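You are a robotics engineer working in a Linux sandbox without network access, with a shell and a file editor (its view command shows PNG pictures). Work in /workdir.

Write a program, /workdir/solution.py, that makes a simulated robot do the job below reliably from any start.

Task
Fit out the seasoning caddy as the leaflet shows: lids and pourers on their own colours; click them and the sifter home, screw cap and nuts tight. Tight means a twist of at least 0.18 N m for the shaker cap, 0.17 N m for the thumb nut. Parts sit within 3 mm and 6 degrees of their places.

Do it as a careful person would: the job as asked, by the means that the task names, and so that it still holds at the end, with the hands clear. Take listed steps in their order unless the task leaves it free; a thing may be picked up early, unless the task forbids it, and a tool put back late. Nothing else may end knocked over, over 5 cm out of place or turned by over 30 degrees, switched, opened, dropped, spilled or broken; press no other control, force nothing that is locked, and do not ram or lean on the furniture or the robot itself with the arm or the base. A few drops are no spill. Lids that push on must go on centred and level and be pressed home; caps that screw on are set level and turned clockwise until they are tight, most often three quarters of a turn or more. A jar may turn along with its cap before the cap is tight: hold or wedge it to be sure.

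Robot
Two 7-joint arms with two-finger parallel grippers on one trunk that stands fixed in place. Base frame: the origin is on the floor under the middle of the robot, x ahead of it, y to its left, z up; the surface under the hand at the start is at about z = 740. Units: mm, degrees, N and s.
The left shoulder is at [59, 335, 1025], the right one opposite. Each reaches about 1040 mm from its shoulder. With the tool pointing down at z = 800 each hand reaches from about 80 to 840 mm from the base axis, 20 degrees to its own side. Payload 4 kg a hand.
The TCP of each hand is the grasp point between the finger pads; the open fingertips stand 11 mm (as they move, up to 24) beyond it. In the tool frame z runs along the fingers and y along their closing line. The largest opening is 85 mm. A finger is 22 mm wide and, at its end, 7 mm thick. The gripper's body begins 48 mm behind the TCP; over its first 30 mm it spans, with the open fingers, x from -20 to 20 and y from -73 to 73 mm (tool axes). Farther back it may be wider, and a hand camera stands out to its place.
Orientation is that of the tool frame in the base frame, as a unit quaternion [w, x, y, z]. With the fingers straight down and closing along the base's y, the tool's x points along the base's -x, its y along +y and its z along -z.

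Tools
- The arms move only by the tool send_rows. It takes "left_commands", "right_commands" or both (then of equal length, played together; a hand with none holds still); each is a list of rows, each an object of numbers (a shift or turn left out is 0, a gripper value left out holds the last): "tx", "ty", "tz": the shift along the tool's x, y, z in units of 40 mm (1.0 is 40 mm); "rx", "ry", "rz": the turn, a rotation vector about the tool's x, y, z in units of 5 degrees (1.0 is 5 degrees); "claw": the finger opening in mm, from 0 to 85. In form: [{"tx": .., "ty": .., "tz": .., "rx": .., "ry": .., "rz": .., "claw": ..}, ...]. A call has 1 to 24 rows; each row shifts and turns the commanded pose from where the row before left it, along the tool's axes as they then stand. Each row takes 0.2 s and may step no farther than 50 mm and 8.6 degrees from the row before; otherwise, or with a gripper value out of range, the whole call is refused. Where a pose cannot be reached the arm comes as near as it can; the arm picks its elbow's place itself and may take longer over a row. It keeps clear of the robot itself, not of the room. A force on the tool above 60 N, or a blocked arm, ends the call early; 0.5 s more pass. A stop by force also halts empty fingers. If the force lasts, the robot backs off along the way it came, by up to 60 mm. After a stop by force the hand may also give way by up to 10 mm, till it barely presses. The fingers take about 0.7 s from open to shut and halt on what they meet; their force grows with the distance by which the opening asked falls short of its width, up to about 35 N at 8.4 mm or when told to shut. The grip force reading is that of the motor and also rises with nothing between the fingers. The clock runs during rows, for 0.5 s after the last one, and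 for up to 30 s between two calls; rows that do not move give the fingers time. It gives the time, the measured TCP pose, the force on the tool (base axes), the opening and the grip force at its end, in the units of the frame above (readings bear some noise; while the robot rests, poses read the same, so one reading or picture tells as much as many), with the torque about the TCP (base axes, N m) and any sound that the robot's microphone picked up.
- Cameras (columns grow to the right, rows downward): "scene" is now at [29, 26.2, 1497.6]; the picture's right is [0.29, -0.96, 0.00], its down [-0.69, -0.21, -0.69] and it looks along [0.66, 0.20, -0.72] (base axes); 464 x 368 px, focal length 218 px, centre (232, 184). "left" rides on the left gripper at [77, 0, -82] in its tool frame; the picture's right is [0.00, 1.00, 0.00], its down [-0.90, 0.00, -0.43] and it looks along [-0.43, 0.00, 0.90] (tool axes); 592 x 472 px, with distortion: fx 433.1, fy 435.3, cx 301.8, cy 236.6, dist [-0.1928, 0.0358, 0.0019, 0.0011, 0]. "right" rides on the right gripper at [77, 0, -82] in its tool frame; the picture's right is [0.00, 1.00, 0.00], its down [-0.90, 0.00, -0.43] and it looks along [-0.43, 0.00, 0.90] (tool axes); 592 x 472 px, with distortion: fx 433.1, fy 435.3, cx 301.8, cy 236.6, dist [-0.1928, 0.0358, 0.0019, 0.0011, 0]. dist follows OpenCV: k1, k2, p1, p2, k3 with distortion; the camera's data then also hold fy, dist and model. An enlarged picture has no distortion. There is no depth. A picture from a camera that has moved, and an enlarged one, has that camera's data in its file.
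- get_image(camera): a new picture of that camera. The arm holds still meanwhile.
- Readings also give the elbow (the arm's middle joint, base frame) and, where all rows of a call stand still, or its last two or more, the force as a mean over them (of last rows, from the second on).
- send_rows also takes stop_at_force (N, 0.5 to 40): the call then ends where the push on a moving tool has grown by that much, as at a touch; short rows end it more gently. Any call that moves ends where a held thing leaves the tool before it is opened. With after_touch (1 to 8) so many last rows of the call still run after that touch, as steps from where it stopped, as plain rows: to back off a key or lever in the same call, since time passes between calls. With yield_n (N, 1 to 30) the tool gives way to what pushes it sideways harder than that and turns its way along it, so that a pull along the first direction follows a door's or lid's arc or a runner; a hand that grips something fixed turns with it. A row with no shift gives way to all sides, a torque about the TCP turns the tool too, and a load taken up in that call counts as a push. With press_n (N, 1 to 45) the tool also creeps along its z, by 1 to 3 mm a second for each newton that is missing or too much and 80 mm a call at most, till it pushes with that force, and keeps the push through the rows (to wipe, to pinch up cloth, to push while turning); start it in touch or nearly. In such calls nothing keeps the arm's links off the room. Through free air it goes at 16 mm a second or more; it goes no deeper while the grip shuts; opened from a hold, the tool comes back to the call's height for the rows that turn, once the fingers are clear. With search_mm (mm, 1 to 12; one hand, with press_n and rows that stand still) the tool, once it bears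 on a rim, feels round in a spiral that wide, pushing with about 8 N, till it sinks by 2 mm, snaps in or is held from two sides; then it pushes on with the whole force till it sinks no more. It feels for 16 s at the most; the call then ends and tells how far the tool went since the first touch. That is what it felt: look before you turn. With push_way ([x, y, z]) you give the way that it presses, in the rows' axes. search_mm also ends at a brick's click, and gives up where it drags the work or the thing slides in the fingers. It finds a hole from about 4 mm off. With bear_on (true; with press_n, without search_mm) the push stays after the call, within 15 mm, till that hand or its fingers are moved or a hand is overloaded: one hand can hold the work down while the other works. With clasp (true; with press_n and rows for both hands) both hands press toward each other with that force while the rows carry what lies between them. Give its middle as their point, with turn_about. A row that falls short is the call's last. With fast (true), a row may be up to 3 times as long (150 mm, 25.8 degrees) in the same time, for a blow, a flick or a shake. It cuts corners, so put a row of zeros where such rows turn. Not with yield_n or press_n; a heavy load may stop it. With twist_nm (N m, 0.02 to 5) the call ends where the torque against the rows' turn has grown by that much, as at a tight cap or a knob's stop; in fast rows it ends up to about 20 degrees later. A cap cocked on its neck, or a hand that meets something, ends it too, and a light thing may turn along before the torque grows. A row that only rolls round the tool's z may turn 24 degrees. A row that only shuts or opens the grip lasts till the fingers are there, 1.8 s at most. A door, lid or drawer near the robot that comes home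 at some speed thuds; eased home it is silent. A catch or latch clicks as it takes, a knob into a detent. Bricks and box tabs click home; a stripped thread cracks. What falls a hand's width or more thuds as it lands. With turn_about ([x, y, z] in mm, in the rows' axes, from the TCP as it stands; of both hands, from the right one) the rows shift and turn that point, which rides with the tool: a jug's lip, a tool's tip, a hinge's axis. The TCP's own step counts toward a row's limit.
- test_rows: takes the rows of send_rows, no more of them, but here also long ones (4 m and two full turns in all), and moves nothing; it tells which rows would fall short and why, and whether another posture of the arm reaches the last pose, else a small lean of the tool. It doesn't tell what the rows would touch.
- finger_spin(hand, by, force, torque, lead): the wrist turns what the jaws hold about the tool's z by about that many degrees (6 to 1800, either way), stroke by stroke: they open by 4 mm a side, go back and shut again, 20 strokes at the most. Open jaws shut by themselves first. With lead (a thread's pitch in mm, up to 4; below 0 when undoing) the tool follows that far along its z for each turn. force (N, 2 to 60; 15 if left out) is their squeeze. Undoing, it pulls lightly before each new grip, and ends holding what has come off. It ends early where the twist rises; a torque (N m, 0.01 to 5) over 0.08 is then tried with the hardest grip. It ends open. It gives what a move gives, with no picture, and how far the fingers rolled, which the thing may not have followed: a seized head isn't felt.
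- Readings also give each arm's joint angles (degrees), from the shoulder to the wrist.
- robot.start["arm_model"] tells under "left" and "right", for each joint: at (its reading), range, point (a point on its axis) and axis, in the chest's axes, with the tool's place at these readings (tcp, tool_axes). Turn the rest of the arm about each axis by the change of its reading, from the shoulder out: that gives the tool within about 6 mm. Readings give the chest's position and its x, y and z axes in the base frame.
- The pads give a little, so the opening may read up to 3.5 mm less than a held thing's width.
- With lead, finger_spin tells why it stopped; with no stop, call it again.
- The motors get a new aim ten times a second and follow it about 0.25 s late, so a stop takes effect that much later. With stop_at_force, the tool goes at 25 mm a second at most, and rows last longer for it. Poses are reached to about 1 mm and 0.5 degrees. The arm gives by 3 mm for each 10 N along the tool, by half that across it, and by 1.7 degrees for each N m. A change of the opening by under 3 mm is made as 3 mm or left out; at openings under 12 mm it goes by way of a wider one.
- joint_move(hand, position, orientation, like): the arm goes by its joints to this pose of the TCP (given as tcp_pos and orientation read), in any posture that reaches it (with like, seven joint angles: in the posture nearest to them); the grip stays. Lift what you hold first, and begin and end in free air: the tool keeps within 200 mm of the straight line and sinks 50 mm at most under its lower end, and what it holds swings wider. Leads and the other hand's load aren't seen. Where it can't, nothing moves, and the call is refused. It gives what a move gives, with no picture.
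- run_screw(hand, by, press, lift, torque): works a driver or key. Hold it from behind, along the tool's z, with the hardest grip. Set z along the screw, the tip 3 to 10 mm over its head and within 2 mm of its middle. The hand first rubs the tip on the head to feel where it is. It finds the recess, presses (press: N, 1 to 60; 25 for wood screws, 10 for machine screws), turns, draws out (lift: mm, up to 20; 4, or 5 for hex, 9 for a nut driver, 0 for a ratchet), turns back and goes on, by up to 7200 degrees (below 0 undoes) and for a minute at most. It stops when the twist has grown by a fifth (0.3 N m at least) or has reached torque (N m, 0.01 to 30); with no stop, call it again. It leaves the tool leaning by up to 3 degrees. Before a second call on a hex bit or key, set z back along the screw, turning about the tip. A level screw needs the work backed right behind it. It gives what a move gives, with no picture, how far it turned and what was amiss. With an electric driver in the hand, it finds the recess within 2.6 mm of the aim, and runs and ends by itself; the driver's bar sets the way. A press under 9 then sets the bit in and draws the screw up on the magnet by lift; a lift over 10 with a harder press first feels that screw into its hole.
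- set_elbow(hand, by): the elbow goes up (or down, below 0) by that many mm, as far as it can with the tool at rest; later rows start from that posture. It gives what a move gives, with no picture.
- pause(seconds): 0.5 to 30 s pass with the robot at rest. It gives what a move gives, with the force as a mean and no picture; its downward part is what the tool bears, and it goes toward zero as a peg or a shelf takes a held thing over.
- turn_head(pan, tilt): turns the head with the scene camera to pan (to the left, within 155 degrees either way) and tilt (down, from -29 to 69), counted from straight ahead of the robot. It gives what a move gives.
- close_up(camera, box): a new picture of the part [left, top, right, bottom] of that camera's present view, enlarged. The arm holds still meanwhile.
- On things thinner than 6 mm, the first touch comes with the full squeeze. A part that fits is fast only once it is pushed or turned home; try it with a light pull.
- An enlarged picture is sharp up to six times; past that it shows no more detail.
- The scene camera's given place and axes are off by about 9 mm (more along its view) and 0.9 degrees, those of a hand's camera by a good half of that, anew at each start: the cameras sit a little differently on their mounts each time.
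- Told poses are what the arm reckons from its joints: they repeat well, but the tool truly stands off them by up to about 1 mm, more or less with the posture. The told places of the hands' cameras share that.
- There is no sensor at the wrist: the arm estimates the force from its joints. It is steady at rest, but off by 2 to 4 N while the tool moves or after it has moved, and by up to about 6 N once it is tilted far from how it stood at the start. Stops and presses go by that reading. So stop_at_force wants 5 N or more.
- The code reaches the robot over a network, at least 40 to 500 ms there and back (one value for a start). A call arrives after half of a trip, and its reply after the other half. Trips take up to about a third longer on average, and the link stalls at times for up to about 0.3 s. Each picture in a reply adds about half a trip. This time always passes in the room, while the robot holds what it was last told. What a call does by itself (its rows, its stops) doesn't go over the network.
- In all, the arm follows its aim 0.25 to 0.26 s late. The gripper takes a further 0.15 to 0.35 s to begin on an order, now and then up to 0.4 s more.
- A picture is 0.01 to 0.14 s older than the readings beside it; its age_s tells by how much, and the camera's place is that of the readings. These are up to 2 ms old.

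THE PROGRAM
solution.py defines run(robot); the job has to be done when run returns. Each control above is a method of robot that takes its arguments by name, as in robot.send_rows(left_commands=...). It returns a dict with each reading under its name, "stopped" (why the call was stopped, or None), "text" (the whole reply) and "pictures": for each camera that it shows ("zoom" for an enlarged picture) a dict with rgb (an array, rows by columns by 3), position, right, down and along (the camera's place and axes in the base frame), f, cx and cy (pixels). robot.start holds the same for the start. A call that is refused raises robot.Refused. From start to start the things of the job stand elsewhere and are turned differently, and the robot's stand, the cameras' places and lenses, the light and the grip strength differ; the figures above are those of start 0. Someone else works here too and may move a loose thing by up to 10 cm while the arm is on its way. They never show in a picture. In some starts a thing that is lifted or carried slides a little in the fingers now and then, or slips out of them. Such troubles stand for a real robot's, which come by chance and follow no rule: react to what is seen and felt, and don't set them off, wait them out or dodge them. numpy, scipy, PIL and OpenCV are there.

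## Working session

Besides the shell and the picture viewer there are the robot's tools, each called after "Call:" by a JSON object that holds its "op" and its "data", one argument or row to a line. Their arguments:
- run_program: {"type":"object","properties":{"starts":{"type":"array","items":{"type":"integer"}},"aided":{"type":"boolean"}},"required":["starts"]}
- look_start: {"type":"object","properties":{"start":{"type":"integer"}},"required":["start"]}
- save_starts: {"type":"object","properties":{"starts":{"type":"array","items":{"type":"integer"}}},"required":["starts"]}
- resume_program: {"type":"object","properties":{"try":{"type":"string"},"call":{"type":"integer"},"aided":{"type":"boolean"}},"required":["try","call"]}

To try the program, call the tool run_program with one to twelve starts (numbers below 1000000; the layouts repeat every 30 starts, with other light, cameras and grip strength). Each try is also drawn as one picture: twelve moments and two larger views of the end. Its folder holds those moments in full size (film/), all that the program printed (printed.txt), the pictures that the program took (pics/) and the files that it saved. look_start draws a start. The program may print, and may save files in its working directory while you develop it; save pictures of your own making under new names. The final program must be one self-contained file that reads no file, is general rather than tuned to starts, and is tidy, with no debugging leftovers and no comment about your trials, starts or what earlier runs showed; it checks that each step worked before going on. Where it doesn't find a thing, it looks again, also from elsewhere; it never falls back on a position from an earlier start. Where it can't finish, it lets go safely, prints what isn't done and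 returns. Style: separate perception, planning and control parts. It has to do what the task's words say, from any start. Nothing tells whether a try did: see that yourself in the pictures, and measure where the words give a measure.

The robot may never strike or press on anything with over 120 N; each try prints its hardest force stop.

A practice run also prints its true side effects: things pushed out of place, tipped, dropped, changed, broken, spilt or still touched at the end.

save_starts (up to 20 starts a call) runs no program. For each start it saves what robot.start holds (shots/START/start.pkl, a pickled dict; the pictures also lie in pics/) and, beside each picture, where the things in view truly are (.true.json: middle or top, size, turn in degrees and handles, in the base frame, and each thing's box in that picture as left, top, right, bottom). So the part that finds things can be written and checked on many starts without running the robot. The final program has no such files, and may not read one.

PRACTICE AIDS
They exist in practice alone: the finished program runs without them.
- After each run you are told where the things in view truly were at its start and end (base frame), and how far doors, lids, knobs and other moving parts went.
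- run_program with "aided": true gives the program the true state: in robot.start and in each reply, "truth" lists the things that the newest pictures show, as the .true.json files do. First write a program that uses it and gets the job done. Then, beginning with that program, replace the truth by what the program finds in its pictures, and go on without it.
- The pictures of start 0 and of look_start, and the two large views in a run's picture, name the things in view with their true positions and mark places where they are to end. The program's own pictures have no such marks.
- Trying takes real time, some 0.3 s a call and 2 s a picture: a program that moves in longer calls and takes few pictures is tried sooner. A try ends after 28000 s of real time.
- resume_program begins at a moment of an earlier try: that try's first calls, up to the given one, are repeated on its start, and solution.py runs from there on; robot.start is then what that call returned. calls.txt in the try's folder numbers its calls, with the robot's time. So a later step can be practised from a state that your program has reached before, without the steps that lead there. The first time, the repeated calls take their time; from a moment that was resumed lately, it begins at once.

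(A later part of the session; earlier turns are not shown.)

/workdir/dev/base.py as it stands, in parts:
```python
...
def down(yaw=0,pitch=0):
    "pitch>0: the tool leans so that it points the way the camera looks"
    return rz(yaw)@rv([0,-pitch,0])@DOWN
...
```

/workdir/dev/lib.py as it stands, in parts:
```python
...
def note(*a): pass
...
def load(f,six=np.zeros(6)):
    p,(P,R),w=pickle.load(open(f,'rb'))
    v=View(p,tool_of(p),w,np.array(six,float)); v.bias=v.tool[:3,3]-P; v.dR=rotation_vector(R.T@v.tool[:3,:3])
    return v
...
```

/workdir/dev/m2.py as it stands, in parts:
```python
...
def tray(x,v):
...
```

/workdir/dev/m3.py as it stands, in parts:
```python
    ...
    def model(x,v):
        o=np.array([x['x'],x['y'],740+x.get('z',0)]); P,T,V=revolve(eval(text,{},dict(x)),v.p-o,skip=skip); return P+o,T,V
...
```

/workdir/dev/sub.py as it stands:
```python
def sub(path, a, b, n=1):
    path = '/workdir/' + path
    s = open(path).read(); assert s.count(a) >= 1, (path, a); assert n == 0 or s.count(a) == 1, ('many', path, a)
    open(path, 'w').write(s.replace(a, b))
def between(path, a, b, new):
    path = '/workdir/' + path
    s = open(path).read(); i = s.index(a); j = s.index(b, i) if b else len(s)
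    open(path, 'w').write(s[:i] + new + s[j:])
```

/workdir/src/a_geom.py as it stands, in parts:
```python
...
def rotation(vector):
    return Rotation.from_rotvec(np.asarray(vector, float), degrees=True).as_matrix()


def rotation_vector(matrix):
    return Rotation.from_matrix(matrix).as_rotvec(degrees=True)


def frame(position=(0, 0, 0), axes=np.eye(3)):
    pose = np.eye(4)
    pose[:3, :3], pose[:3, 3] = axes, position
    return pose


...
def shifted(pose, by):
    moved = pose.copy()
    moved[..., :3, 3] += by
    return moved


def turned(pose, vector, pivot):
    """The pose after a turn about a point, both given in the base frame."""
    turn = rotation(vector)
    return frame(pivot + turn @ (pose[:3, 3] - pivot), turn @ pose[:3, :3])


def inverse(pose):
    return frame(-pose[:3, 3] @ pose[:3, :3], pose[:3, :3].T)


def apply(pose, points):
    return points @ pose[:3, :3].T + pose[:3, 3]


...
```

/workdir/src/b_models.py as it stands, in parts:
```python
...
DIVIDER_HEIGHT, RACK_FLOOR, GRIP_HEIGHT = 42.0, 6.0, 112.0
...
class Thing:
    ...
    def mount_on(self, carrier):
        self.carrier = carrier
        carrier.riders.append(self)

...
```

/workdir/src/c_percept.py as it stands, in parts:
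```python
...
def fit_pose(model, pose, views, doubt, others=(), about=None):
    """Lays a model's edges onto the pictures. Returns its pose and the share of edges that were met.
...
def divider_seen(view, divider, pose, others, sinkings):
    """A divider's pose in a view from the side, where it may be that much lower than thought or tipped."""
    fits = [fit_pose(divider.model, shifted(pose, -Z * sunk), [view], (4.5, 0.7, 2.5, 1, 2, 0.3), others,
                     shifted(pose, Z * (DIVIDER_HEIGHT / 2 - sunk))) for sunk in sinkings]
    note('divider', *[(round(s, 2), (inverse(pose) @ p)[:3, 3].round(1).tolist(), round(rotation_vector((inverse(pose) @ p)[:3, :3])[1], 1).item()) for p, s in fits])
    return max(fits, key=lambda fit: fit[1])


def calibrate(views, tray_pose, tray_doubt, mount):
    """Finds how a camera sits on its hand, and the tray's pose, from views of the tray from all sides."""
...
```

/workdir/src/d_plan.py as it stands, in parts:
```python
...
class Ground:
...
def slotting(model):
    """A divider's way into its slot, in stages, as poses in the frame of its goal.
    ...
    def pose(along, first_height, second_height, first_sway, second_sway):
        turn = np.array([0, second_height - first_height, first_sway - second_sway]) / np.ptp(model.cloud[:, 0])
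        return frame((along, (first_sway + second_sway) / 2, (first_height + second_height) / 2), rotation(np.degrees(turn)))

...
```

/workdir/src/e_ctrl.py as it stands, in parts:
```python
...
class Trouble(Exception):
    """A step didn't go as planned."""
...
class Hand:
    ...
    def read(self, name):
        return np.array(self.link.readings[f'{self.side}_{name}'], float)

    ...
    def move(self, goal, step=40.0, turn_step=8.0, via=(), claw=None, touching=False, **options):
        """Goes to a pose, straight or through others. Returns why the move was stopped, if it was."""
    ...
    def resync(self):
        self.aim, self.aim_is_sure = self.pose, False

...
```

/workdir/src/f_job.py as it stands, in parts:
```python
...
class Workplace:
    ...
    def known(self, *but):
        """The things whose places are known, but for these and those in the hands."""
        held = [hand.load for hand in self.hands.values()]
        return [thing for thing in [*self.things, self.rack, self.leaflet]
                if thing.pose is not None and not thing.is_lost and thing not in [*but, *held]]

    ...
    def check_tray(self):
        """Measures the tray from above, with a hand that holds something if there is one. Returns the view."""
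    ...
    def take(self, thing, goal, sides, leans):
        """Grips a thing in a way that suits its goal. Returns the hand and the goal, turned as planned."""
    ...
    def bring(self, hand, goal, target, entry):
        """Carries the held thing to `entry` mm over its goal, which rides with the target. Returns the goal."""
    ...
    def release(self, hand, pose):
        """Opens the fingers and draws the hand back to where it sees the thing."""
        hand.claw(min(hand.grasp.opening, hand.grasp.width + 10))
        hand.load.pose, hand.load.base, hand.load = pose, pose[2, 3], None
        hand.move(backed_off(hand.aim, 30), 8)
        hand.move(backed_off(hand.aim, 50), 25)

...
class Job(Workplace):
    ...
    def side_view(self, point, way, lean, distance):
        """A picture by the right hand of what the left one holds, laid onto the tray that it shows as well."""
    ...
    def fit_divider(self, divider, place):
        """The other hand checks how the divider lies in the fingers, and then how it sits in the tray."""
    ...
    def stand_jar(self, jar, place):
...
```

View /workdir/tmp/a.png

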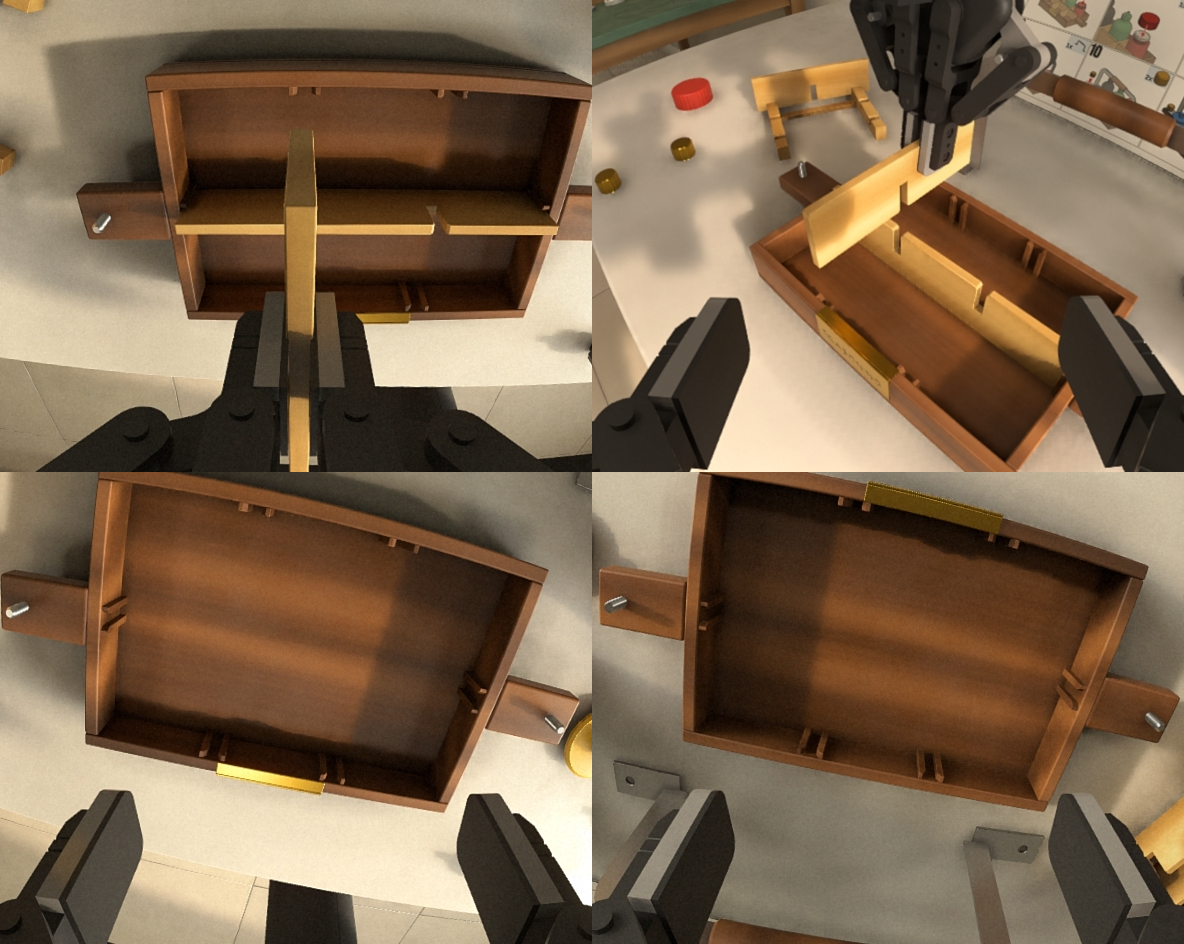

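```bash
cd /workdir && cat src/c_percept.py
```

```text
# ====================================================================== perception

# hue and its spread, least and most saturation, least and most brightness against the table
COLOURS = {
    'green': (125, 35, 0.22, 1.1, 0.02, 3), 'blue': (216, 20, 0.35, 1.1, 0.02, 3),
    'yellow': (42, 12, 0.55, 1.1, 0.05, 3), 'red': (3, 11, 0.60, 1.1, 0.03, 3),
    'pink': (-7, 14, 0.20, 0.80, 0.05, 3), 'black': (0, 999, -1, 0.25, -1, 0.45),
    'brass': (44, 13, 0.50, 1.1, 0.05, 3),
    'bamboo': (35, 9, 0.34, 0.85, 0.12, 3), 'walnut': (21, 13, 0.22, 0.90, 0.04, 1.1)}

CAMERA = frame((77, 0, -82), rotation(Y * -25.5) @ rotation(Z * 90))   # in the tool frame, as built
UNSEEN = 0.4                               # a mask's value behind the fingers and outside the picture


class View:
    """A hand camera's picture, with the hand's pose and the fingers' opening at that time."""

    def __init__(self, picture, tool, opening, mount):
        self.rgb, self.tool, self.opening = picture['rgb'], tool, opening
        self.pose = tool @ CAMERA @ offset(mount)
        self.focal = np.array([picture['f'], picture.get('fy', picture['f'])])
        self.centre = np.array([picture['cx'], picture['cy']]) - 0.5
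        self.lens = np.zeros(5) if picture.get('dist') is None else np.array(picture['dist'], float)
        self.size = np.array(self.rgb.shape[1::-1])
        self.smooth = cv2.GaussianBlur(np.sqrt(self.rgb.astype(np.float32) * 255), (0, 0), 0.7)
        self.masks, self.hsv = {}, None

    @property
    def eye(self):
        return self.pose[:3, 3]

    def move_by(self, motion):
        self.tool, self.pose = motion @ self.tool, motion @ self.pose

    def project(self, points):
        q = (points - self.eye) @ self.pose[:3, :3]
        depth = np.maximum(q[..., 2], 1)
        x, y = q[..., 0] / depth, q[..., 1] / depth
        k1, k2, p1, p2, k3 = self.lens
        r2 = np.minimum(x * x + y * y, 1.6)
        k = 1 + r2 * (k1 + r2 * (k2 + r2 * k3))
        return np.stack([x * k + 2 * p1 * x * y + p2 * (r2 + 2 * x * x),
                         y * k + 2 * p2 * x * y + p1 * (r2 + 2 * y * y)], -1) * self.focal + self.centre

    def inside(self, pixels, border=4):
        return ((pixels > border) & (pixels < self.size - 1 - border)).all(-1)

    def rays(self, pixels):
        xy = ((pixels - self.centre) / self.focal).reshape(-1, 1, 2)
        xy = cv2.undistortPoints(xy, np.eye(3), self.lens).reshape(-1, 2)
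        return np.hstack([xy, np.ones((len(xy), 1))]) @ self.pose[:3, :3].T

    def on_plane(self, pixels, height):
        rays = self.rays(pixels)
        return self.eye + rays * (height - self.eye[2]) / np.minimum(rays[:, 2:], -0.05)

    def clear_of_fingers(self, points):
        back = inverse(self.tool)
        return ~cut_by_boxes(gripper_model(self.opening)[4:], apply(back, points), apply(back, self.eye), 1.2)

    def mask(self, colour):
        """How well each pixel has that colour, from 0 to 1; the grey table sets the white point."""
        if self.hsv is None:
            image = cv2.GaussianBlur(self.rgb.astype(np.float32), (0, 0), 1.0)
            high, low = image.max(2), image.min(2)
            pale = (high - low < 0.33 * high) & (high >= np.percentile(high, 50)) & (low < 250)
            white = np.median(image[pale], axis=0) if pale.sum() > 2000 else np.full(3, 180, np.float32)
            self.hsv = cv2.split(cv2.cvtColor(image / white, cv2.COLOR_RGB2HSV))
        if colour not in self.masks:
            h, s, v = self.hsv
            if colour == 'dotted':
                size = int(6 * self.focal[0] / (self.eye[2] - TABLE)) // 2 * 2 + 3
                around = cv2.morphologyEx(v, cv2.MORPH_CLOSE, cv2.getStructuringElement(cv2.MORPH_ELLIPSE, (size, size)))
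                margins = [(0.85 - v / (around + 1e-3)) / 0.2, (around - 0.5) / 0.1]
            elif colour == 'white':
                size = int(50 * self.focal[0] / (self.eye[2] - TABLE))
                around = cv2.morphologyEx(v, cv2.MORPH_OPEN, np.ones((size, size)))
                margins = [(v / (around + 1e-3) - 1.15) / 0.1, (0.22 - s) / 0.1]
            else:
                hue, spread, s0, s1, v0, v1 = COLOURS[colour]
                margins = [(spread - np.abs(nearest_angle(h, hue) - hue)) / 6, (s - s0) / 0.1, (s1 - s) / 0.1,
                           (v - v0) / 0.04, (v1 - v) / 0.1]
            if colour == 'bamboo':
                chroma = np.where(margins[0] > -0.5, s * v, 0)
                size = int(14 * self.focal[0] / (self.eye[2] - TABLE))
                margins.append((chroma / (cv2.dilate(chroma, np.ones((size, size))) + 1e-3) - 0.7) / 0.4)
                margins.append((chroma - 0.22) / 0.1)
            mask = np.clip(np.min(margins, axis=0) + 0.5, 0, 1).astype(np.float32)
            for corners in gripper_model(self.opening)[4:]:
                outline = self.project(apply(self.tool, box_points(corners + [[-1], [1]], 10)))
                cv2.fillConvexPoly(mask, cv2.convexHull(outline.astype(np.int32)), UNSEEN)
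            self.masks[colour] = mask
        return self.masks[colour]

    def colour_at(self, colour, points):
        """The mask's value where the points appear."""
        uv = self.project(points).astype(np.float32)
        flat = uv.reshape(len(uv), -1, 2)
        values = [cv2.remap(self.mask(colour), part, None, cv2.INTER_LINEAR, borderValue=UNSEEN)
                  for part in np.array_split(flat, len(flat) // 30000 + 1)]
        return np.vstack(values).reshape(uv.shape[:-1])

    def edges_across(self, pixels, normals, reach):
        """For each pixel the strongest edges along its normal: their offsets and their weights."""
        along = normals[:, ::-1] * (-1, 1)
        steps = np.arange(-np.ceil(reach) - 1, np.ceil(reach) + 1.1, 0.5)
        grid = pixels[:, None] + normals[:, None] * steps[:, None]
        profile = sum(cv2.remap(self.smooth, (grid + k * along[:, None]).astype(np.float32), None, cv2.INTER_LINEAR,
                                borderMode=cv2.BORDER_REPLICATE) for k in (-2, -1, 0, 1, 2)) / 5
        slope = np.linalg.norm(profile[:, 2:] - profile[:, :-2], axis=2)
        a, b, c = slope[:, :-2], slope[:, 1:-1], slope[:, 2:]
        place = steps[2:-2] + 0.25 * (a - c) / np.minimum(a - 2 * b + c, -1e-6)
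        weight = np.where((b >= a) & (b > c), b * b / (b * b + 36), 0)
        best = np.argsort(-weight, axis=1)[:, :int(np.clip(reach / 2, 3, 8))]
        return np.take_along_axis(place, best, 1), np.take_along_axis(weight, best, 1)


def tool_of(picture):
    """The hand's pose that follows from the place given for its camera."""
    u, _, vt = np.linalg.svd(np.array([picture['right'], picture['down'], picture['along']], float).T)
    return frame(picture['position'], u @ vt) @ inverse(CAMERA)


def hidden(eye, points, things, margin=1.0):
    """Which of the points lie behind one of the things."""
    behind = np.zeros(len(points), bool)
    for thing in things:
        back = inverse(thing.pose)
        local, local_eye = apply(back, points), apply(back, eye)
        near = ~behind & cut_by_boxes(bounds(thing.model)[None], local, local_eye, margin)
        behind[near] = thing.model.hides(local[near], local_eye, margin)
    return behind


def visible_contour(view, model, pose, others):
    """The model's edge points and their directions that the view shows, in the base frame."""
    points, tangents = model.contour(apply(inverse(pose), view.eye))
    points, tangents = apply(pose, points), tangents @ pose[:3, :3].T
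    seen = view.inside(view.project(points)) & view.clear_of_fingers(points)
    seen[seen] = ~hidden(view.eye, points[seen], others)
    return points[seen], tangents[seen]


class EdgeFit:
    """The edges near a model's contour, and how the contour moves with each unknown."""

    def __init__(self):
        self.blocks = []

    def add(self, view, points, tangents, motions, spread):
        """motions: the points' motion per unknown, each scaled to that unknown's present doubt."""
        if len(points) < 4:
            return
        pixels = view.project(points)
        normals = unit(view.project(points + 0.1 * tangents) - pixels)[:, ::-1] * (1, -1)
        jacobian = np.stack([((view.project(points + 0.01 * m) - pixels) * normals).sum(1) * 100 for m in motions], 1)
        reach = np.clip(2.5 * np.percentile(np.linalg.norm(jacobian * spread, axis=1), 90), 3, 60)
        place, weight = view.edges_across(pixels, normals, reach)
        pad = ((0, 0), (0, 8 - place.shape[1]))
        scale = np.maximum(1, 0.25 * view.focal[0] / np.linalg.norm(points - view.eye, axis=1))[:, None]
        self.blocks.append((jacobian / scale, np.pad(place, pad) / scale, np.pad(weight, pad)))

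    def solve(self, at, spread):
        """The best step of the unknowns (in units of their prior doubt), and the share of edges met."""
        if not self.blocks:
            return 0 * at, 0.0
        jacobian, place, weight = (np.vstack(part) for part in zip(*self.blocks))
        rows = np.arange(len(place))

        def match(step, width):
            miss = place - (jacobian @ step)[:, None]
            agreement = weight * np.exp(-0.5 * (miss / width) ** 2)
            best = agreement.argmax(1)
            return miss[rows, best], agreement[rows, best]

        def descend(step, widths):
            for width in widths:
                miss, agreement = match(step, width)
                weighted = jacobian.T * agreement * 0.3 / width ** 2
                step = step + np.linalg.solve(weighted @ jacobian + np.eye(len(at)), weighted @ miss - at - step)
            return 0.3 * match(step, 0.8)[1].sum() - 0.5 * ((at + step) ** 2).sum(), step

        coarse = max(0.8, 0.15 * np.percentile(np.linalg.norm(jacobian * spread, axis=1), 80))
        starts = np.zeros((1, len(at)))
        if coarse > 0.8 or spread > 0.9:
            trials = np.random.default_rng(0).uniform(-2.2, 2.2, (400 * len(at), len(at))) * spread
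            few = rows[::len(rows) // 200 + 1]
            miss = place[few].astype(np.float32) - (trials @ jacobian[few].T).astype(np.float32)[..., None]
            score = (weight[few].astype(np.float32) * np.exp(-0.5 * (miss / coarse) ** 2)).max(2).sum(1)
            starts = np.vstack([starts, trials[np.argsort(-score)[:10]]])
        widths = np.geomspace(coarse * 1.3, 0.7, 8)
        step = max((descend(start, widths) for start in starts), key=lambda result: result[0])[1]
        return step, float(match(step, 1.0)[1].mean())


def motions_about(points, about, doubt):
    """How points move for each shift along, and each turn about, the axes of a frame."""
    axes, arm = about[:3, :3].T, points - about[:3, 3]
    ways = [np.tile(axis, (len(points), 1)) for axis in axes] + [np.radians(np.cross(axis, arm)) for axis in axes]
    return [way * size for way, size in zip(ways, doubt) if size > 0]


def fit_pose(model, pose, views, doubt, others=(), about=None):
    """Lays a model's edges onto the pictures. Returns its pose and the share of edges that were met.

    doubt: how far the pose may be off, as three shifts and three turns in the frame `about`.
    """
    about = frame(pose[:3, 3]) if about is None else about
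    doubt = np.array(doubt, float)
    unknowns, result, support = np.zeros((doubt > 0).sum()), pose, 0.0
    for spread in (1.0, 0.25, 0.05):
        fit = EdgeFit()
        for view in views:
            points, tangents = visible_contour(view, model, result, others)
            centre = shifted(about, apply(result @ inverse(pose), about[:3, 3]) - about[:3, 3])
            fit.add(view, points, tangents, motions_about(points, centre, doubt), spread)
        step, support = fit.solve(unknowns, spread)
        unknowns = unknowns + step
        six = np.zeros(6)
        six[doubt > 0] = unknowns * doubt[doubt > 0]
        result = about @ offset(six) @ inverse(about) @ pose
    return result, support


def remeasure(thing, view, doubt, others):
    """A thing's pose after a slide on what it rests on, and the share of edges that bear it out."""
    joined = thing.joined()
    model = Assembly([(part.model, inverse(thing.pose) @ part.pose) for part in [thing, *joined]])
    spin = 0 if isinstance(thing.model, Lathe) and thing.is_upright else doubt / 3
    return fit_pose(model, thing.pose, [view], (doubt, doubt, 0, 0, 0, spin),
                    [other for other in others if other not in joined], frame(thing.middle))


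def divider_seen(view, divider, pose, others, sinkings):
    """A divider's pose in a view from the side, where it may be that much lower than thought or tipped."""
    fits = [fit_pose(divider.model, shifted(pose, -Z * sunk), [view], (4.5, 0.7, 2.5, 1, 2, 0.3), others,
                     shifted(pose, Z * (DIVIDER_HEIGHT / 2 - sunk))) for sunk in sinkings]
    note('divider', *[(round(s, 2), (inverse(pose) @ p)[:3, 3].round(1).tolist(), round(rotation_vector((inverse(pose) @ p)[:3, :3])[1], 1).item()) for p, s in fits])
    return max(fits, key=lambda fit: fit[1])


def calibrate(views, tray_pose, tray_doubt, mount):
    """Finds how a camera sits on its hand, and the tray's pose, from views of the tray from all sides."""
    tray_doubt, mount_doubt = np.array(tray_doubt, float), np.array([4, 4, 8, 0.6, 0.6, 0.6])
    tray_six, mount_six, result = np.zeros(6), np.array(mount, float), tray_pose
    for spread in (1.0, 0.5, 0.2, 0.1, 0.03):
        fit = EdgeFit()
        for view in views:
            view.pose = view.tool @ CAMERA @ offset(mount_six)
            points, tangents = visible_contour(view, TRAY, result, ())
            fit.add(view, points, tangents, motions_about(points, frame(result[:3, 3]), tray_doubt)
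                    + [-m for m in motions_about(points, view.pose, mount_doubt)], spread)
        free = tray_doubt > 0
        step, support = fit.solve(np.hstack([tray_six[free] / tray_doubt[free], mount_six / mount_doubt]), spread)
        tray_six[free] += step[:4] * tray_doubt[free]
        mount_six += step[4:] * mount_doubt
        result = shifted(turned(tray_pose, tray_six[3:], tray_pose[:3, 3]), tray_six[:3])
    return mount_six, result, support


def colour_template(model, axes):
    """Points inside a part's coloured piece, and two rings just outside it, for the part turned by axes."""
    patch = model.patch @ axes.T
    core = model.patch[np.random.default_rng(0).choice(len(patch), 48)]
    middle = (model.patch.min(0) + model.patch.max(0)) / 2
    core = (core + np.clip(middle - core, -2, 2)) @ axes.T
    hull = patch[ConvexHull(patch[:, :2]).vertices] * (1, 1, 0)
    rim = np.vstack([np.linspace(a, b, int(np.linalg.norm(b - a) / 2) + 1) for a, b in zip(hull, np.roll(hull, -1, 0))])
    rim = rim[np.linspace(0, len(rim) - 1, 24).astype(int)]
    rim = rim + 5 * unit(np.cross(np.roll(rim, -1, 0) - np.roll(rim, 1, 0), Z))
    return core, np.stack([rim + Z * patch[:, 2].min(), rim + Z * patch[:, 2].max()])


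def colour_scores(view, thing, axes, positions):
    """How well the colour fills the part's outline, and no more than that, at each of the positions."""
< truncated lines 276-283 >
...  core, halo = colour_template(thing.model, axes)
    score = seen(core).mean(1) * (1 - seen(halo).min(1).mean(1))
    patch = thing.model.patch
    if isinstance(thing.model, Solid) and thing.model is not TRAY:
        end = patch[patch[:, 0] > patch[:, 0].max() - 2]
        for side in (1, -1):
            tips = np.array([(side * end[:, 0].max(), 0, z) for z in (end[:, 2].min(), end[:, 2].max())])
            within, beyond = (seen((tips + X * side * step) @ axes.T) for step in (-7, 7))
            score = score * (0.5 + 0.5 * within.mean(1) * (1 - beyond.min(1)))
    return score


def sightings(view, thing, base, others=(), near=None, within=0.0):
    """Where a thing that stands at the height `base` may be in a view, as (merit, pose), the best first."""
    patch = thing.model.patch
    is_round = isinstance(thing.model, Lathe)
    rows, columns = np.nonzero(view.mask(thing.colour) > 0.5)
    if not len(rows):
        return []
    level = patch[:, 2].max() if thing.colour == 'dotted' else (patch[:, 2].min() + patch[:, 2].max()) / 2
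    spots = view.on_plane(np.stack([columns, rows], 1).astype(float), base + level)[:, :2]
    if near is not None:
        spots = spots[np.linalg.norm(spots - near[:2], axis=1) < within]
    pitch = 1.0 if thing.colour == 'dotted' else np.clip(np.ptp(patch[:, 1]) / 14, 3, 10)
    spots = np.unique(np.round(spots / pitch), axis=0) * pitch
    if not len(spots):
        return []
    positions = np.hstack([spots, np.full((len(spots), 1), base)])
    yaws = [0] if is_round else np.arange(0, 180, 3)
    scores = np.array([colour_scores(view, thing, rotation(Z * yaw), positions) for yaw in yaws])
    score, yaw = scores.max(0), np.array(yaws)[scores.argmax(0)]
    found, least = [], max(0.15, 0.5 * score.max())
    while score.max() > least and len(found) < 5:
        best = score.argmax()
        doubt = (pitch / 2 + 2, pitch / 2 + 2, 0, 0, 0, 0 if is_round else 2)
        pose, support = fit_pose(thing.model, standing(positions[best], yaw[best]), [view], doubt, others)
        found.append((support * colour_scores(view, thing, pose[:3, :3], pose[None, :3, 3])[0], pose))
        score[np.linalg.norm(positions - positions[best], axis=1) < 22] = 0
    return sorted(found, key=lambda item: -item[0])


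def overlaps(thing, pose, other):
    """Whether a thing at that pose would take up the place of another."""
    if other.model in (TRAY, RACK, LEAFLET):
        return False
    inside = apply(inverse(other.pose) @ pose, thing.model.patch)
    low, high = other.model.patch.min(0) - 3, other.model.patch.max(0) + 3
    if isinstance(other.model, Lathe):
        return (np.hypot(inside[:, 0], inside[:, 1]) < other.model.radius - 3).any()
    return ((inside > low) & (inside < high))[:, :2].all(1).mean() > 0.15


def like(thing, pose):
    """Of the poses that look the same as this upright one, that which is turned most like the thing was."""
    if thing.pose is None:
        return pose
    if isinstance(thing.model, Lathe):
        return frame(pose[:3, 3], thing.pose[:3, :3])
    return pose if pose[:3, 0] @ thing.pose[:3, 0] > 0 else pose @ standing((0, 0, 0), 180)


def identify(views, wanted, known, near=None, within=0.0):
    """Gives each wanted thing that shows in the views its pose; the surest sightings are taken first."""
    kinds = {(thing.model, thing.colour): thing for thing in wanted}
    found = [(merit, kind, pose) for kind, thing in kinds.items() for view in views
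             for merit, pose in sightings(view, thing, thing.base, known, near, within)]
    placed = []
    for merit, kind, pose in sorted(found, key=lambda item: -item[0]):
        thing = next((t for t in wanted if (t.model, t.colour) == kind and t not in placed), None)
        if thing and merit > 0.33 and not any(overlaps(thing, pose, other) for other in [*known, *placed]):
            note('found', thing.name, merit, pose[:3, 3], heading(pose[:3, 0]))
            thing.pose = like(thing, pose)
            placed.append(thing)
    return placed


def faces_front(view, tray_pose):
    """Whether the brass plate lies on the side that the tray's pose takes for the front."""
    plate = np.array([(x, -y, WALL) for x in range(-24, 25, 6) for y in (73, 76)], float)
    front, back = (view.colour_at('walnut', apply(tray_pose, plate * (1, s, 1))[None]).mean() for s in (1, -1))
    return front < back + 0.2


def tray_guesses(view, tray):
    """Poses that a tray which has been moved may have, filled or not; the likeliest first."""
    rim = np.vstack([line((-109, y, WALL), (109, y, WALL), 12) for y in (74, -74)]
                    + [line((x * end, -y, WALL), (x * end, y, WALL), 8) for end in (1, -1) for x, y in ((109, 74), (125, 12), (160, 12))])
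    outside = np.vstack([line((-109, y, 0), (109, y, 0), 12) for y in (100, -100)] + [[(150 * s, 45 * t, 0)] * 4 for s, t in SIDES])
    shifts = np.stack(np.meshgrid(*[np.arange(-130, 131, 5.0)] * 2, 0), -1).reshape(-1, 1, 3)
    poses = [turned(tray.pose, Z * yaw, tray.position) for yaw in range(-30, 31, 3)]
    scores = np.array([view.colour_at('walnut', shifts + apply(pose, rim)).mean(1)
                       - view.colour_at('walnut', shifts + apply(pose, outside)).mean(1) for pose in poses])
    return [shifted(poses[yaw], shifts[scores[yaw].argmax(), 0]) for yaw in np.argsort(-scores.max(1))[:3]]


class Outline:
    """What a view tells of a thing's outline near a spot: where its colour shows, and where it could."""

    def __init__(self, view, thing, known, spot):
        reach = np.linalg.norm(np.ptp(np.vstack(thing.model.lumps), axis=0)) / 2 + 18
        distance = np.linalg.norm(spot - view.eye)
        self.view, self.size = view, 72 if reach < 70 else 110
        self.pitch = 2 * reach * view.focal[0] / distance / self.size
        self.corner = view.project(spot) - self.pitch * self.size / 2
        pixels = self.corner + self.pitch * np.indices((self.size, self.size)).reshape(2, -1).T[:, ::-1]
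        rays = unit(view.rays(pixels))
        in_front, far = (view.eye + rays * depth for depth in (distance - 8, 2 * distance))
        colour = view.colour_at(tint(thing), far[:, None])[:, 0]
        telling = view.inside(pixels) & view.clear_of_fingers(far) & ~hidden(view.eye, in_front, known)
        telling &= ~((colour > 0.3) & hidden(view.eye, far, lookalikes(thing, known), 2.0))
        self.weight, self.colour = (part.reshape(self.size, -1).astype(np.float32) for part in (telling, telling * colour))

    def agreement(self, model, poses):
        """For each pose, the area that outline and colour share, and the area of both together."""
        corners = [np.einsum('nij,kj->nki', poses[:, :3, :3], lump) + poses[:, None, :3, 3] for lump in model.lumps]
        corners = [np.round((self.view.project(c) - self.corner) / self.pitch * 8).astype(np.int32) for c in corners]
        shared, covered = np.zeros((2, len(poses)))
        for index in range(len(poses)):
            canvas = np.zeros((self.size, self.size), np.float32)
            for lump in corners:
                cv2.fillConvexPoly(canvas, cv2.convexHull(lump[index]), 1, shift=3)
            shared[index], covered[index] = np.vdot(canvas, self.colour), np.vdot(canvas, self.weight)
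        return shared, covered + 0.6 * (self.colour.sum() - shared) + 1


def tint(thing):
    return 'white' if thing.colour == 'dotted' else thing.colour


def lookalikes(thing, known):
    """The known things that may show this one's colour."""
    kin = next((group for group in (('yellow', 'brass', 'bamboo'), ('red', 'pink')) if thing.colour in group), ())
    return [other for other in known if other.colour in (thing.colour, 'printed', *kin)]


def clues(view, thing, known):
    """The spots where a view shows a thing's colour that the known things don't account for, the likeliest first."""
    rows, columns = np.nonzero(view.mask(tint(thing)) > 0.5)
    if not len(rows):
        return []
    spare = ~hidden(view.eye, view.on_plane(np.stack([columns, rows], 1).astype(float), TABLE), lookalikes(thing, known), 3.0)
    image = np.zeros(view.rgb.shape[:2], np.uint8)
    image[rows[spare], columns[spare]] = 1
    image = cv2.morphologyEx(image, cv2.MORPH_OPEN, np.ones((3, 3)))
    _, _, stats, centres = cv2.connectedComponentsWithStats(cv2.morphologyEx(image, cv2.MORPH_CLOSE, np.ones((7, 7))))
    sides = np.sort(np.ptp(np.vstack(thing.model.lumps), axis=0))
    shares = stats[1:, cv2.CC_STAT_AREA] * ((view.eye[2] - TABLE) / view.focal[0]) ** 2 / (0.75 * sides[1] * sides[2])
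    return [view.on_plane(centres[1:][index][None], TABLE + 20)[0]
            for index in np.argsort(np.abs(np.log(shares))) if 0.15 < shares[index] < 4]


def middle_of_colour(views, thing, known, spot):
    """The middle of the space near a spot that has the thing's colour in all views."""
    reach = np.ptp(np.vstack(thing.model.lumps), axis=0).max() / 2 + 25
    across = np.linspace(-reach, reach, 25)
    grid = np.stack(np.meshgrid(spot[0] + across, spot[1] + across, np.arange(TABLE - 20, TABLE + 130, 5)), -1).reshape(-1, 3)
    weight = np.ones(len(grid))
    for view in views:
        weight *= view.colour_at(tint(thing), grid[:, None])[:, 0] + 0.03
        likely = weight > 0.01
        beyond = view.eye + 2 * (grid[likely] - view.eye)
        weight[likely] *= np.where(hidden(view.eye, beyond, lookalikes(thing, known), 2.0), 0.25, 1)
    weight = weight ** 3 + 1e-30
    return weight @ grid / weight.sum()


class Hunt:
    """Finds the pose of a thing that lies anyhow near a spot: by its outline in several views, then by its edges."""

    def __init__(self, views, thing, known, spot):
        self.views, self.model, self.known = views, thing.model, known
        self.corners = np.vstack(thing.model.lumps)
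        self.centre = frame((self.corners.min(0) + self.corners.max(0)) / 2)
        self.middle = middle_of_colour(views, thing, known, spot)
        self.outlines = [Outline(view, thing, known, self.middle) for view in views]
        self.random = np.random.default_rng(0)

    def overlap(self, poses):
        poses = np.array(poses)
        shared, whole = np.sum([outline.agreement(self.model, poses) for outline in self.outlines], axis=0)
        sunk = TABLE - (poses[:, 2, :3] @ self.corners.T + poses[:, 2, 3:]).min(1)
        return shared / whole - 0.01 * np.maximum(sunk - 1, 0)

    def nudged(self, pose, six):
        return pose @ self.centre @ offset(six) @ inverse(self.centre)

    def first_guesses(self):
        """The few attitudes that cover the colour best and differ from each other."""
        is_round = isinstance(self.model, Lathe)
        poses = [frame(self.middle, rotation(Z * yaw) @ rotation(X * roll)) @ inverse(self.centre)
                 for roll in range(0, 181, 30) for yaw in range(0, 360, 360 if is_round and roll % 180 == 0 else 15)]
        picked, axes = [], [2] if is_round else [0, 2]
        for index in np.argsort(-self.overlap(poses)):
            if all(np.abs(np.diag(poses[index][:3, :3].T @ other[:3, :3])[axes]).min() < 0.85 for other in picked):
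                picked.append(poses[index])
        return picked[:5]

    def climb(self, pose):
        """A random search for the best overlap nearby."""
        scale = (4, 4, 5, 12, 12, 0) if isinstance(self.model, Lathe) else (14, 5, 5, 12, 7, 7)
        for spread in np.geomspace(1.1, 0.15, 9):
            steps = self.random.normal(size=(36, 6)) * spread * scale
            scores = self.overlap([self.nudged(pose, step) for step in steps])
            best = steps[np.argsort(-scores)]
            poses = [self.nudged(pose, step) for step in (0 * best[0], best[0], best[:6].mean(0), 2 * best[:6].mean(0))]
            pose = poses[np.argmax(self.overlap(poses))]
        return pose

    def candidates(self):
        """Rough poses, with those that have the same outline."""
        rough = [self.climb(pose) for pose in self.first_guesses()]
        rough = [rough[index] for index in np.argsort(-self.overlap(rough))[:3]]
        if self.model is HANDLE:
            level = standing((rough[0] @ self.centre)[:3, 3], heading(rough[0][:3, 0])) @ inverse(self.centre)
            rolled = [self.nudged(level, (0, 0, 0, roll, 0, 0)) for roll in range(-105, 106, 15)]
            return [pose for pose in rolled if apply(pose, HANDLE.cloud)[:, 2].min() > TABLE - 20] or rough
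        return rough + [self.climb(self.nudged(pose, (0, 0, 0, 180, 0, 0))) for pose in rough]

    def best(self):
        """The likeliest pose and its merit, from 0 to 1."""
        doubt, results = (2, 2, 2, 5, 5, 0) if isinstance(self.model, Lathe) else (2.5, 2, 3, 5, 2, 2), []
        for pose in self.candidates():
            for _ in range(2):
                pose, support = fit_pose(self.model, pose, self.views, doubt, self.known, pose @ self.centre)
            count = sum(len(visible_contour(view, self.model, pose, self.known)[0]) for view in self.views)
            share = max(self.overlap([pose])[0], 0)
            results.append((count * (support - 0.25) * share ** 2, settled(self.model, pose), support * share))
        return max(results, key=lambda result: result[0])[1:]


def settled(model, pose):
    """A found pose, made exact where the part plainly stands, lies level or rests on the table."""
    middle, axes, up = bounds(model).mean(0), pose[:3, :3], pose[2, :3]
    is_round = isinstance(model, Lathe)
    for face in (Z, -Z, unit(up * (1, 1, 0)) if is_round else Y * np.sign(up[1])):
        if angle_between(face, up) < 6:
            axes = rotation(swing(axes @ face, Z)) @ axes
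    if is_round:
        axes = rotation(Z * heading(axes[:, 2])) @ rotation(Y * angle_between(axes[:, 2], Z))
    pose = frame(apply(pose, middle) - axes @ middle, axes)
    gap = apply(pose, model.cloud)[:, 2].min() - TABLE
    return shifted(pose, -Z * gap) if gap < 3.5 else pose


def likely_spots(views, thing, known, near, ground):
    """The clues on the table in all views, without repeats; those that are close to `near` come earlier."""
    spots = []
    for rank in sorted([(index + np.linalg.norm((spot - near)[:2]) / 50, *spot) for view in views
                        for index, spot in enumerate(clues(view, thing, known)) if ground.contains(spot, 90)]):
        if all(np.linalg.norm(rank[1:] - spot) > 25 for spot in spots):
            spots.append(np.array(rank[1:]))
    return spots


def find_anyhow(views, thing, known, near, ground):
    """The likeliest pose of a thing that may lie anyhow and anywhere in the views, and its merit."""
    hunts = [Hunt(views, thing, known, spot) for spot in [*likely_spots(views, thing, known, near, ground)[:8], near]]
    hunts.sort(key=lambda hunt: -hunt.overlap(hunt.first_guesses()[:1])[0])
    results = [result for hunt in hunts[:3] if ground.contains((result := hunt.best())[0][:3, 3], 110)]
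    return max(results, key=lambda result: result[1], default=(None, 0.0))
```

```bash
cd /workdir && python3 - <<'E'
exec(open('dev/sub.py').read())
between('src/f_job.py','    def fit_divider(self, divider, place):','    def stand_jar(','''    def fit_divider(self, divider, place):
        """The other hand checks how the divider lies in the fingers, and then how it sits in the tray."""
        hand, goal = self.take(divider, self.tray.pose @ place, ['left'], (0, 10, 20))
        place = inverse(self.tray.pose) @ goal
        for _ in range(3):
            goal = self.bring(hand, self.tray.pose @ place, self.tray, 64)
            seen, support = self.sight_divider(divider, goal, hand.pose @ hand.grip, (0, 8, 16))
            slide = inverse(divider.pose) @ seen
            if support < 0.35 or slide[2, 3] < -8:
                raise Trouble('it has slid in the fingers')
            hand.grip = hand.grip @ frame(slide[:3, 3] * (1, 0, 1), rotation(rotation_vector(slide[:3, :3]) * Y))
            if self.slot_in(hand, goal):
                seen, support = self.sight_divider(divider, goal, goal, (0, -8, -16))
                if support > 0.3 and apply(seen, divider.model.patch)[:, 2].max() < goal[2, 3] + DIVIDER_HEIGHT + 8:
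                    break
            note('SLOT FAILED')
            hand.resync()
            hand.move(shifted(hand.aim, Z * (goal[2, 3] + 64 - (hand.aim @ hand.grip)[2, 3])), 5)
        else:
            raise Trouble('it did not go into its slot')
        self.release(hand, goal)
        divider.mount_on(self.tray)
        self.check_tray()

    def sight_divider(self, divider, goal, pose, sinkings):
        view = self.side_view(goal[:3, 3] + Z * 45, 45, 70, 300)
        return divider_seen(view, divider, pose, self.known(), sinkings)

    def slot_in(self, hand, goal):
        """Feels the held divider into its slot. Returns whether the hand got all the way down."""
        for stage in slotting(hand.load.model):
            tools = [goal @ pose @ inverse(hand.grip) for pose in stage]
            stopped = hand.move(tools[-1], 1.5, 0.4, via=tools[:-1], touching=True, stop_at_force=12)
            height, reached = stage[-1][2, 3], (inverse(goal) @ hand.pose @ hand.grip)[2, 3]
            note('slide to', stage[-1][:3, 3], (inverse(goal) @ hand.pose @ hand.grip)[:3, 3], hand.read('force'))
            if reached > max(height + 2.5, 6) or stopped and height > 3:
                return False
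        return True

''')
between('src/c_percept.py','def divider_seen(','def calibrate(','''def divider_seen(view, divider, pose, others, sinkings):
    """A divider's pose in a view from the side, where it may be that much lower than thought, or tipped."""
    guesses = [shifted(pose, -Z * sunk) for sunk in sinkings]
    guesses += [turned(pose, pose[:3, 1] * tip, pose[:3, 3] + Z * 32) for tip in (-5, 5)]
    fits = [fit_pose(divider.model, guess, [view], (4.5, 0.7, 2.5, 1, 2, 0.3), others, guess @ frame(Z * DIVIDER_HEIGHT / 2))
            for guess in guesses]
    note('divider', *[(round(s, 2), (inverse(pose) @ p)[:3, 3].round(1).tolist(), round(rotation_vector((inverse(pose) @ p)[:3, :3])[1], 1).item()) for p, s in fits])
    return max(fits, key=lambda fit: fit[1])


''')
E
cat src/a_geom.py; cat dev/lib.py
```

```text
"""Fits out the seasoning caddy: dividers, jars, their closures, the handle and its nuts.

Sections: geometry, models of the parts, perception, planning, control, and the job itself.
Lengths are in mm, angles in degrees; a pose is a 4 x 4 matrix.
"""
import functools
import itertools
import re
from collections import namedtuple

import cv2
import numpy as np
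from scipy.sparse import csgraph
from scipy.spatial import ConvexHull, KDTree
from scipy.spatial.transform import Rotation

TABLE = 740.0
X, Y, Z = np.eye(3)


# ====================================================================== geometry

def rotation(vector):
    return Rotation.from_rotvec(np.asarray(vector, float), degrees=True).as_matrix()


def rotation_vector(matrix):
    return Rotation.from_matrix(matrix).as_rotvec(degrees=True)


def frame(position=(0, 0, 0), axes=np.eye(3)):
    pose = np.eye(4)
    pose[:3, :3], pose[:3, 3] = axes, position
    return pose


def offset(six):
    """The pose made of a shift and a rotation vector."""
    return frame(six[:3], rotation(six[3:]))


def standing(position, yaw=0.0):
    return frame(position, rotation(Z * yaw))


def shifted(pose, by):
    moved = pose.copy()
    moved[..., :3, 3] += by
    return moved


def turned(pose, vector, pivot):
    """The pose after a turn about a point, both given in the base frame."""
    turn = rotation(vector)
    return frame(pivot + turn @ (pose[:3, 3] - pivot), turn @ pose[:3, :3])


def inverse(pose):
    return frame(-pose[:3, 3] @ pose[:3, :3], pose[:3, :3].T)


def apply(pose, points):
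    return points @ pose[:3, :3].T + pose[:3, 3]


def unit(v):
    return v / (np.linalg.norm(v, axis=-1, keepdims=True) + 1e-12)


def heading(v):
    return float(np.degrees(np.arctan2(v[1], v[0])))


def angle_between(a, b):
    return float(np.degrees(np.arccos(np.clip(unit(a) @ unit(b), -1, 1))))


def swing(a, b):
    """The rotation vector of the least turn that takes one direction to another."""
    return unit(np.cross(a, b + 1e-6 * X)) * angle_between(a, b)


def nearest_angle(angle, to, period=360):
    return to + (angle - to + period / 2) % period - period / 2


def circle(count, start=0.0):
    a = np.radians(start) + np.arange(count) * 2 * np.pi / count
    return np.stack([np.cos(a), np.sin(a), 0 * a], 1)


def line(a, b, spacing):
    a, b = np.array(a, float), np.array(b, float)
    count = max(2, round(np.linalg.norm(b - a) / spacing))
    return a + ((np.arange(count) + 0.5) / count)[:, None] * (b - a)


def box(xs, ys, zs):
    """An upright box as its lowest and its highest corner."""
    return np.sort(np.array([xs, ys, zs], float).T, axis=0)


def corners_of(boxes):
    return np.array([corner for low_high in boxes for corner in itertools.product(*low_high.T)])


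def box_points(corners, spacing=4.0):
    """Points that cover the faces of a box."""
    grid = np.stack(np.meshgrid(*[np.linspace(a, b, int((b - a) / spacing) + 2) for a, b in corners.T]), -1)
    grid = grid.reshape(-1, 3)
    return grid[((grid == corners[0]) | (grid == corners[1])).any(1)]


def spans_in_boxes(boxes, points, rays, margin):
    """Where rays that start at the points enter and leave each box, in multiples of the ray."""
    rays = np.where(np.abs(rays) < 1e-9, 1e-9, rays)[:, None]
    t0, t1 = (boxes[:, 0] - margin - points[:, None]) / rays, (boxes[:, 1] + margin - points[:, None]) / rays
    return np.minimum(t0, t1).max(2), np.maximum(t0, t1).min(2)


def cut_by_boxes(boxes, points, eye, margin):
    """Which sight lines, from the points to the eye, pass through one of the boxes."""
    enter, leave = spans_in_boxes(boxes, points, eye - points, margin)
    return ((leave > np.maximum(enter, 0)) & (enter < 1)).any(1)


def gap_to_boxes(boxes, points):
    """The least distance from the points to the boxes; below zero where one lies inside."""
    beyond = np.maximum(boxes[:, 0] - points[:, None], points[:, None] - boxes[:, 1])
    return float((np.linalg.norm(np.maximum(beyond, 0), axis=2) + np.minimum(beyond.max(2), 0)).min(initial=99))


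import glob,pickle,time,sys,os
def note(*a): pass
exec(''.join(open(f).read() for f in sorted(glob.glob('/workdir/src/[a-e]_*.py'))))
np.set_printoptions(suppress=True,precision=2,linewidth=170)
def load(f,six=np.zeros(6)):
    p,(P,R),w=pickle.load(open(f,'rb'))
    v=View(p,tool_of(p),w,np.array(six,float)); v.bias=v.tool[:3,3]-P; v.dR=rotation_vector(R.T@v.tool[:3,:3])
    return v
def overlay(v,items,others=()):
    im=v.rgb[...,::-1].copy()
    for model,pose in items:
        P,_=visible_contour(v,model,pose,others)
        for u in v.project(P): cv2.circle(im,tuple(np.round(u*16).astype(int)),9,(255,255,0),-1,cv2.LINE_AA,4)
    return im
def sheet(ims,out,cols=3,scale=1):
    ims=[cv2.resize(i,(int(592*scale),int(472*scale)),interpolation=cv2.INTER_AREA) for i in ims]
    while len(ims)%cols: ims.append(np.zeros_like(ims[0]))
    cv2.imwrite(out,np.vstack([np.hstack(ims[i:i+cols]) for i in range(0,len(ims),cols)]))
MODELS=[TRAY,HANDLE,LONG_DIVIDER,SHORT_DIVIDER,SHORT_DIVIDER,CRUET,CRUET,SHAKER,POURER,POURER,SIFTER,CAP,POT,POT,POT,LID,LID,LID,NUT,NUT]
COLS='walnut walnut bamboo bamboo bamboo black green red black green dotted red blue pink yellow blue pink yellow brass brass'.split()
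def rec(run,n):
    d=pickle.load(open(f'/workdir/runs/{run}/v/{n:03d}.pkl','rb')); rgb=cv2.imread(f'/workdir/runs/{run}/v/{n:03d}.png')[...,::-1].copy()
    v=View(dict(rgb=rgb,f=d['focal'][0],fy=d['focal'][1],cx=d['centre'][0]+.5,cy=d['centre'][1]+.5,dist=d['lens']),d['tool'],d['opening'],d['mount'])
    v.things=[Thing(str(i),m,c) for i,(m,c) in enumerate(zip(MODELS,COLS))]
    for t,p in zip(v.things,d['poses']): t.pose=p
    v.load=d['load']; v.grip=d['grip']
    if v.load is not None: v.things[v.load].pose=v.tool@v.grip
    return v
```

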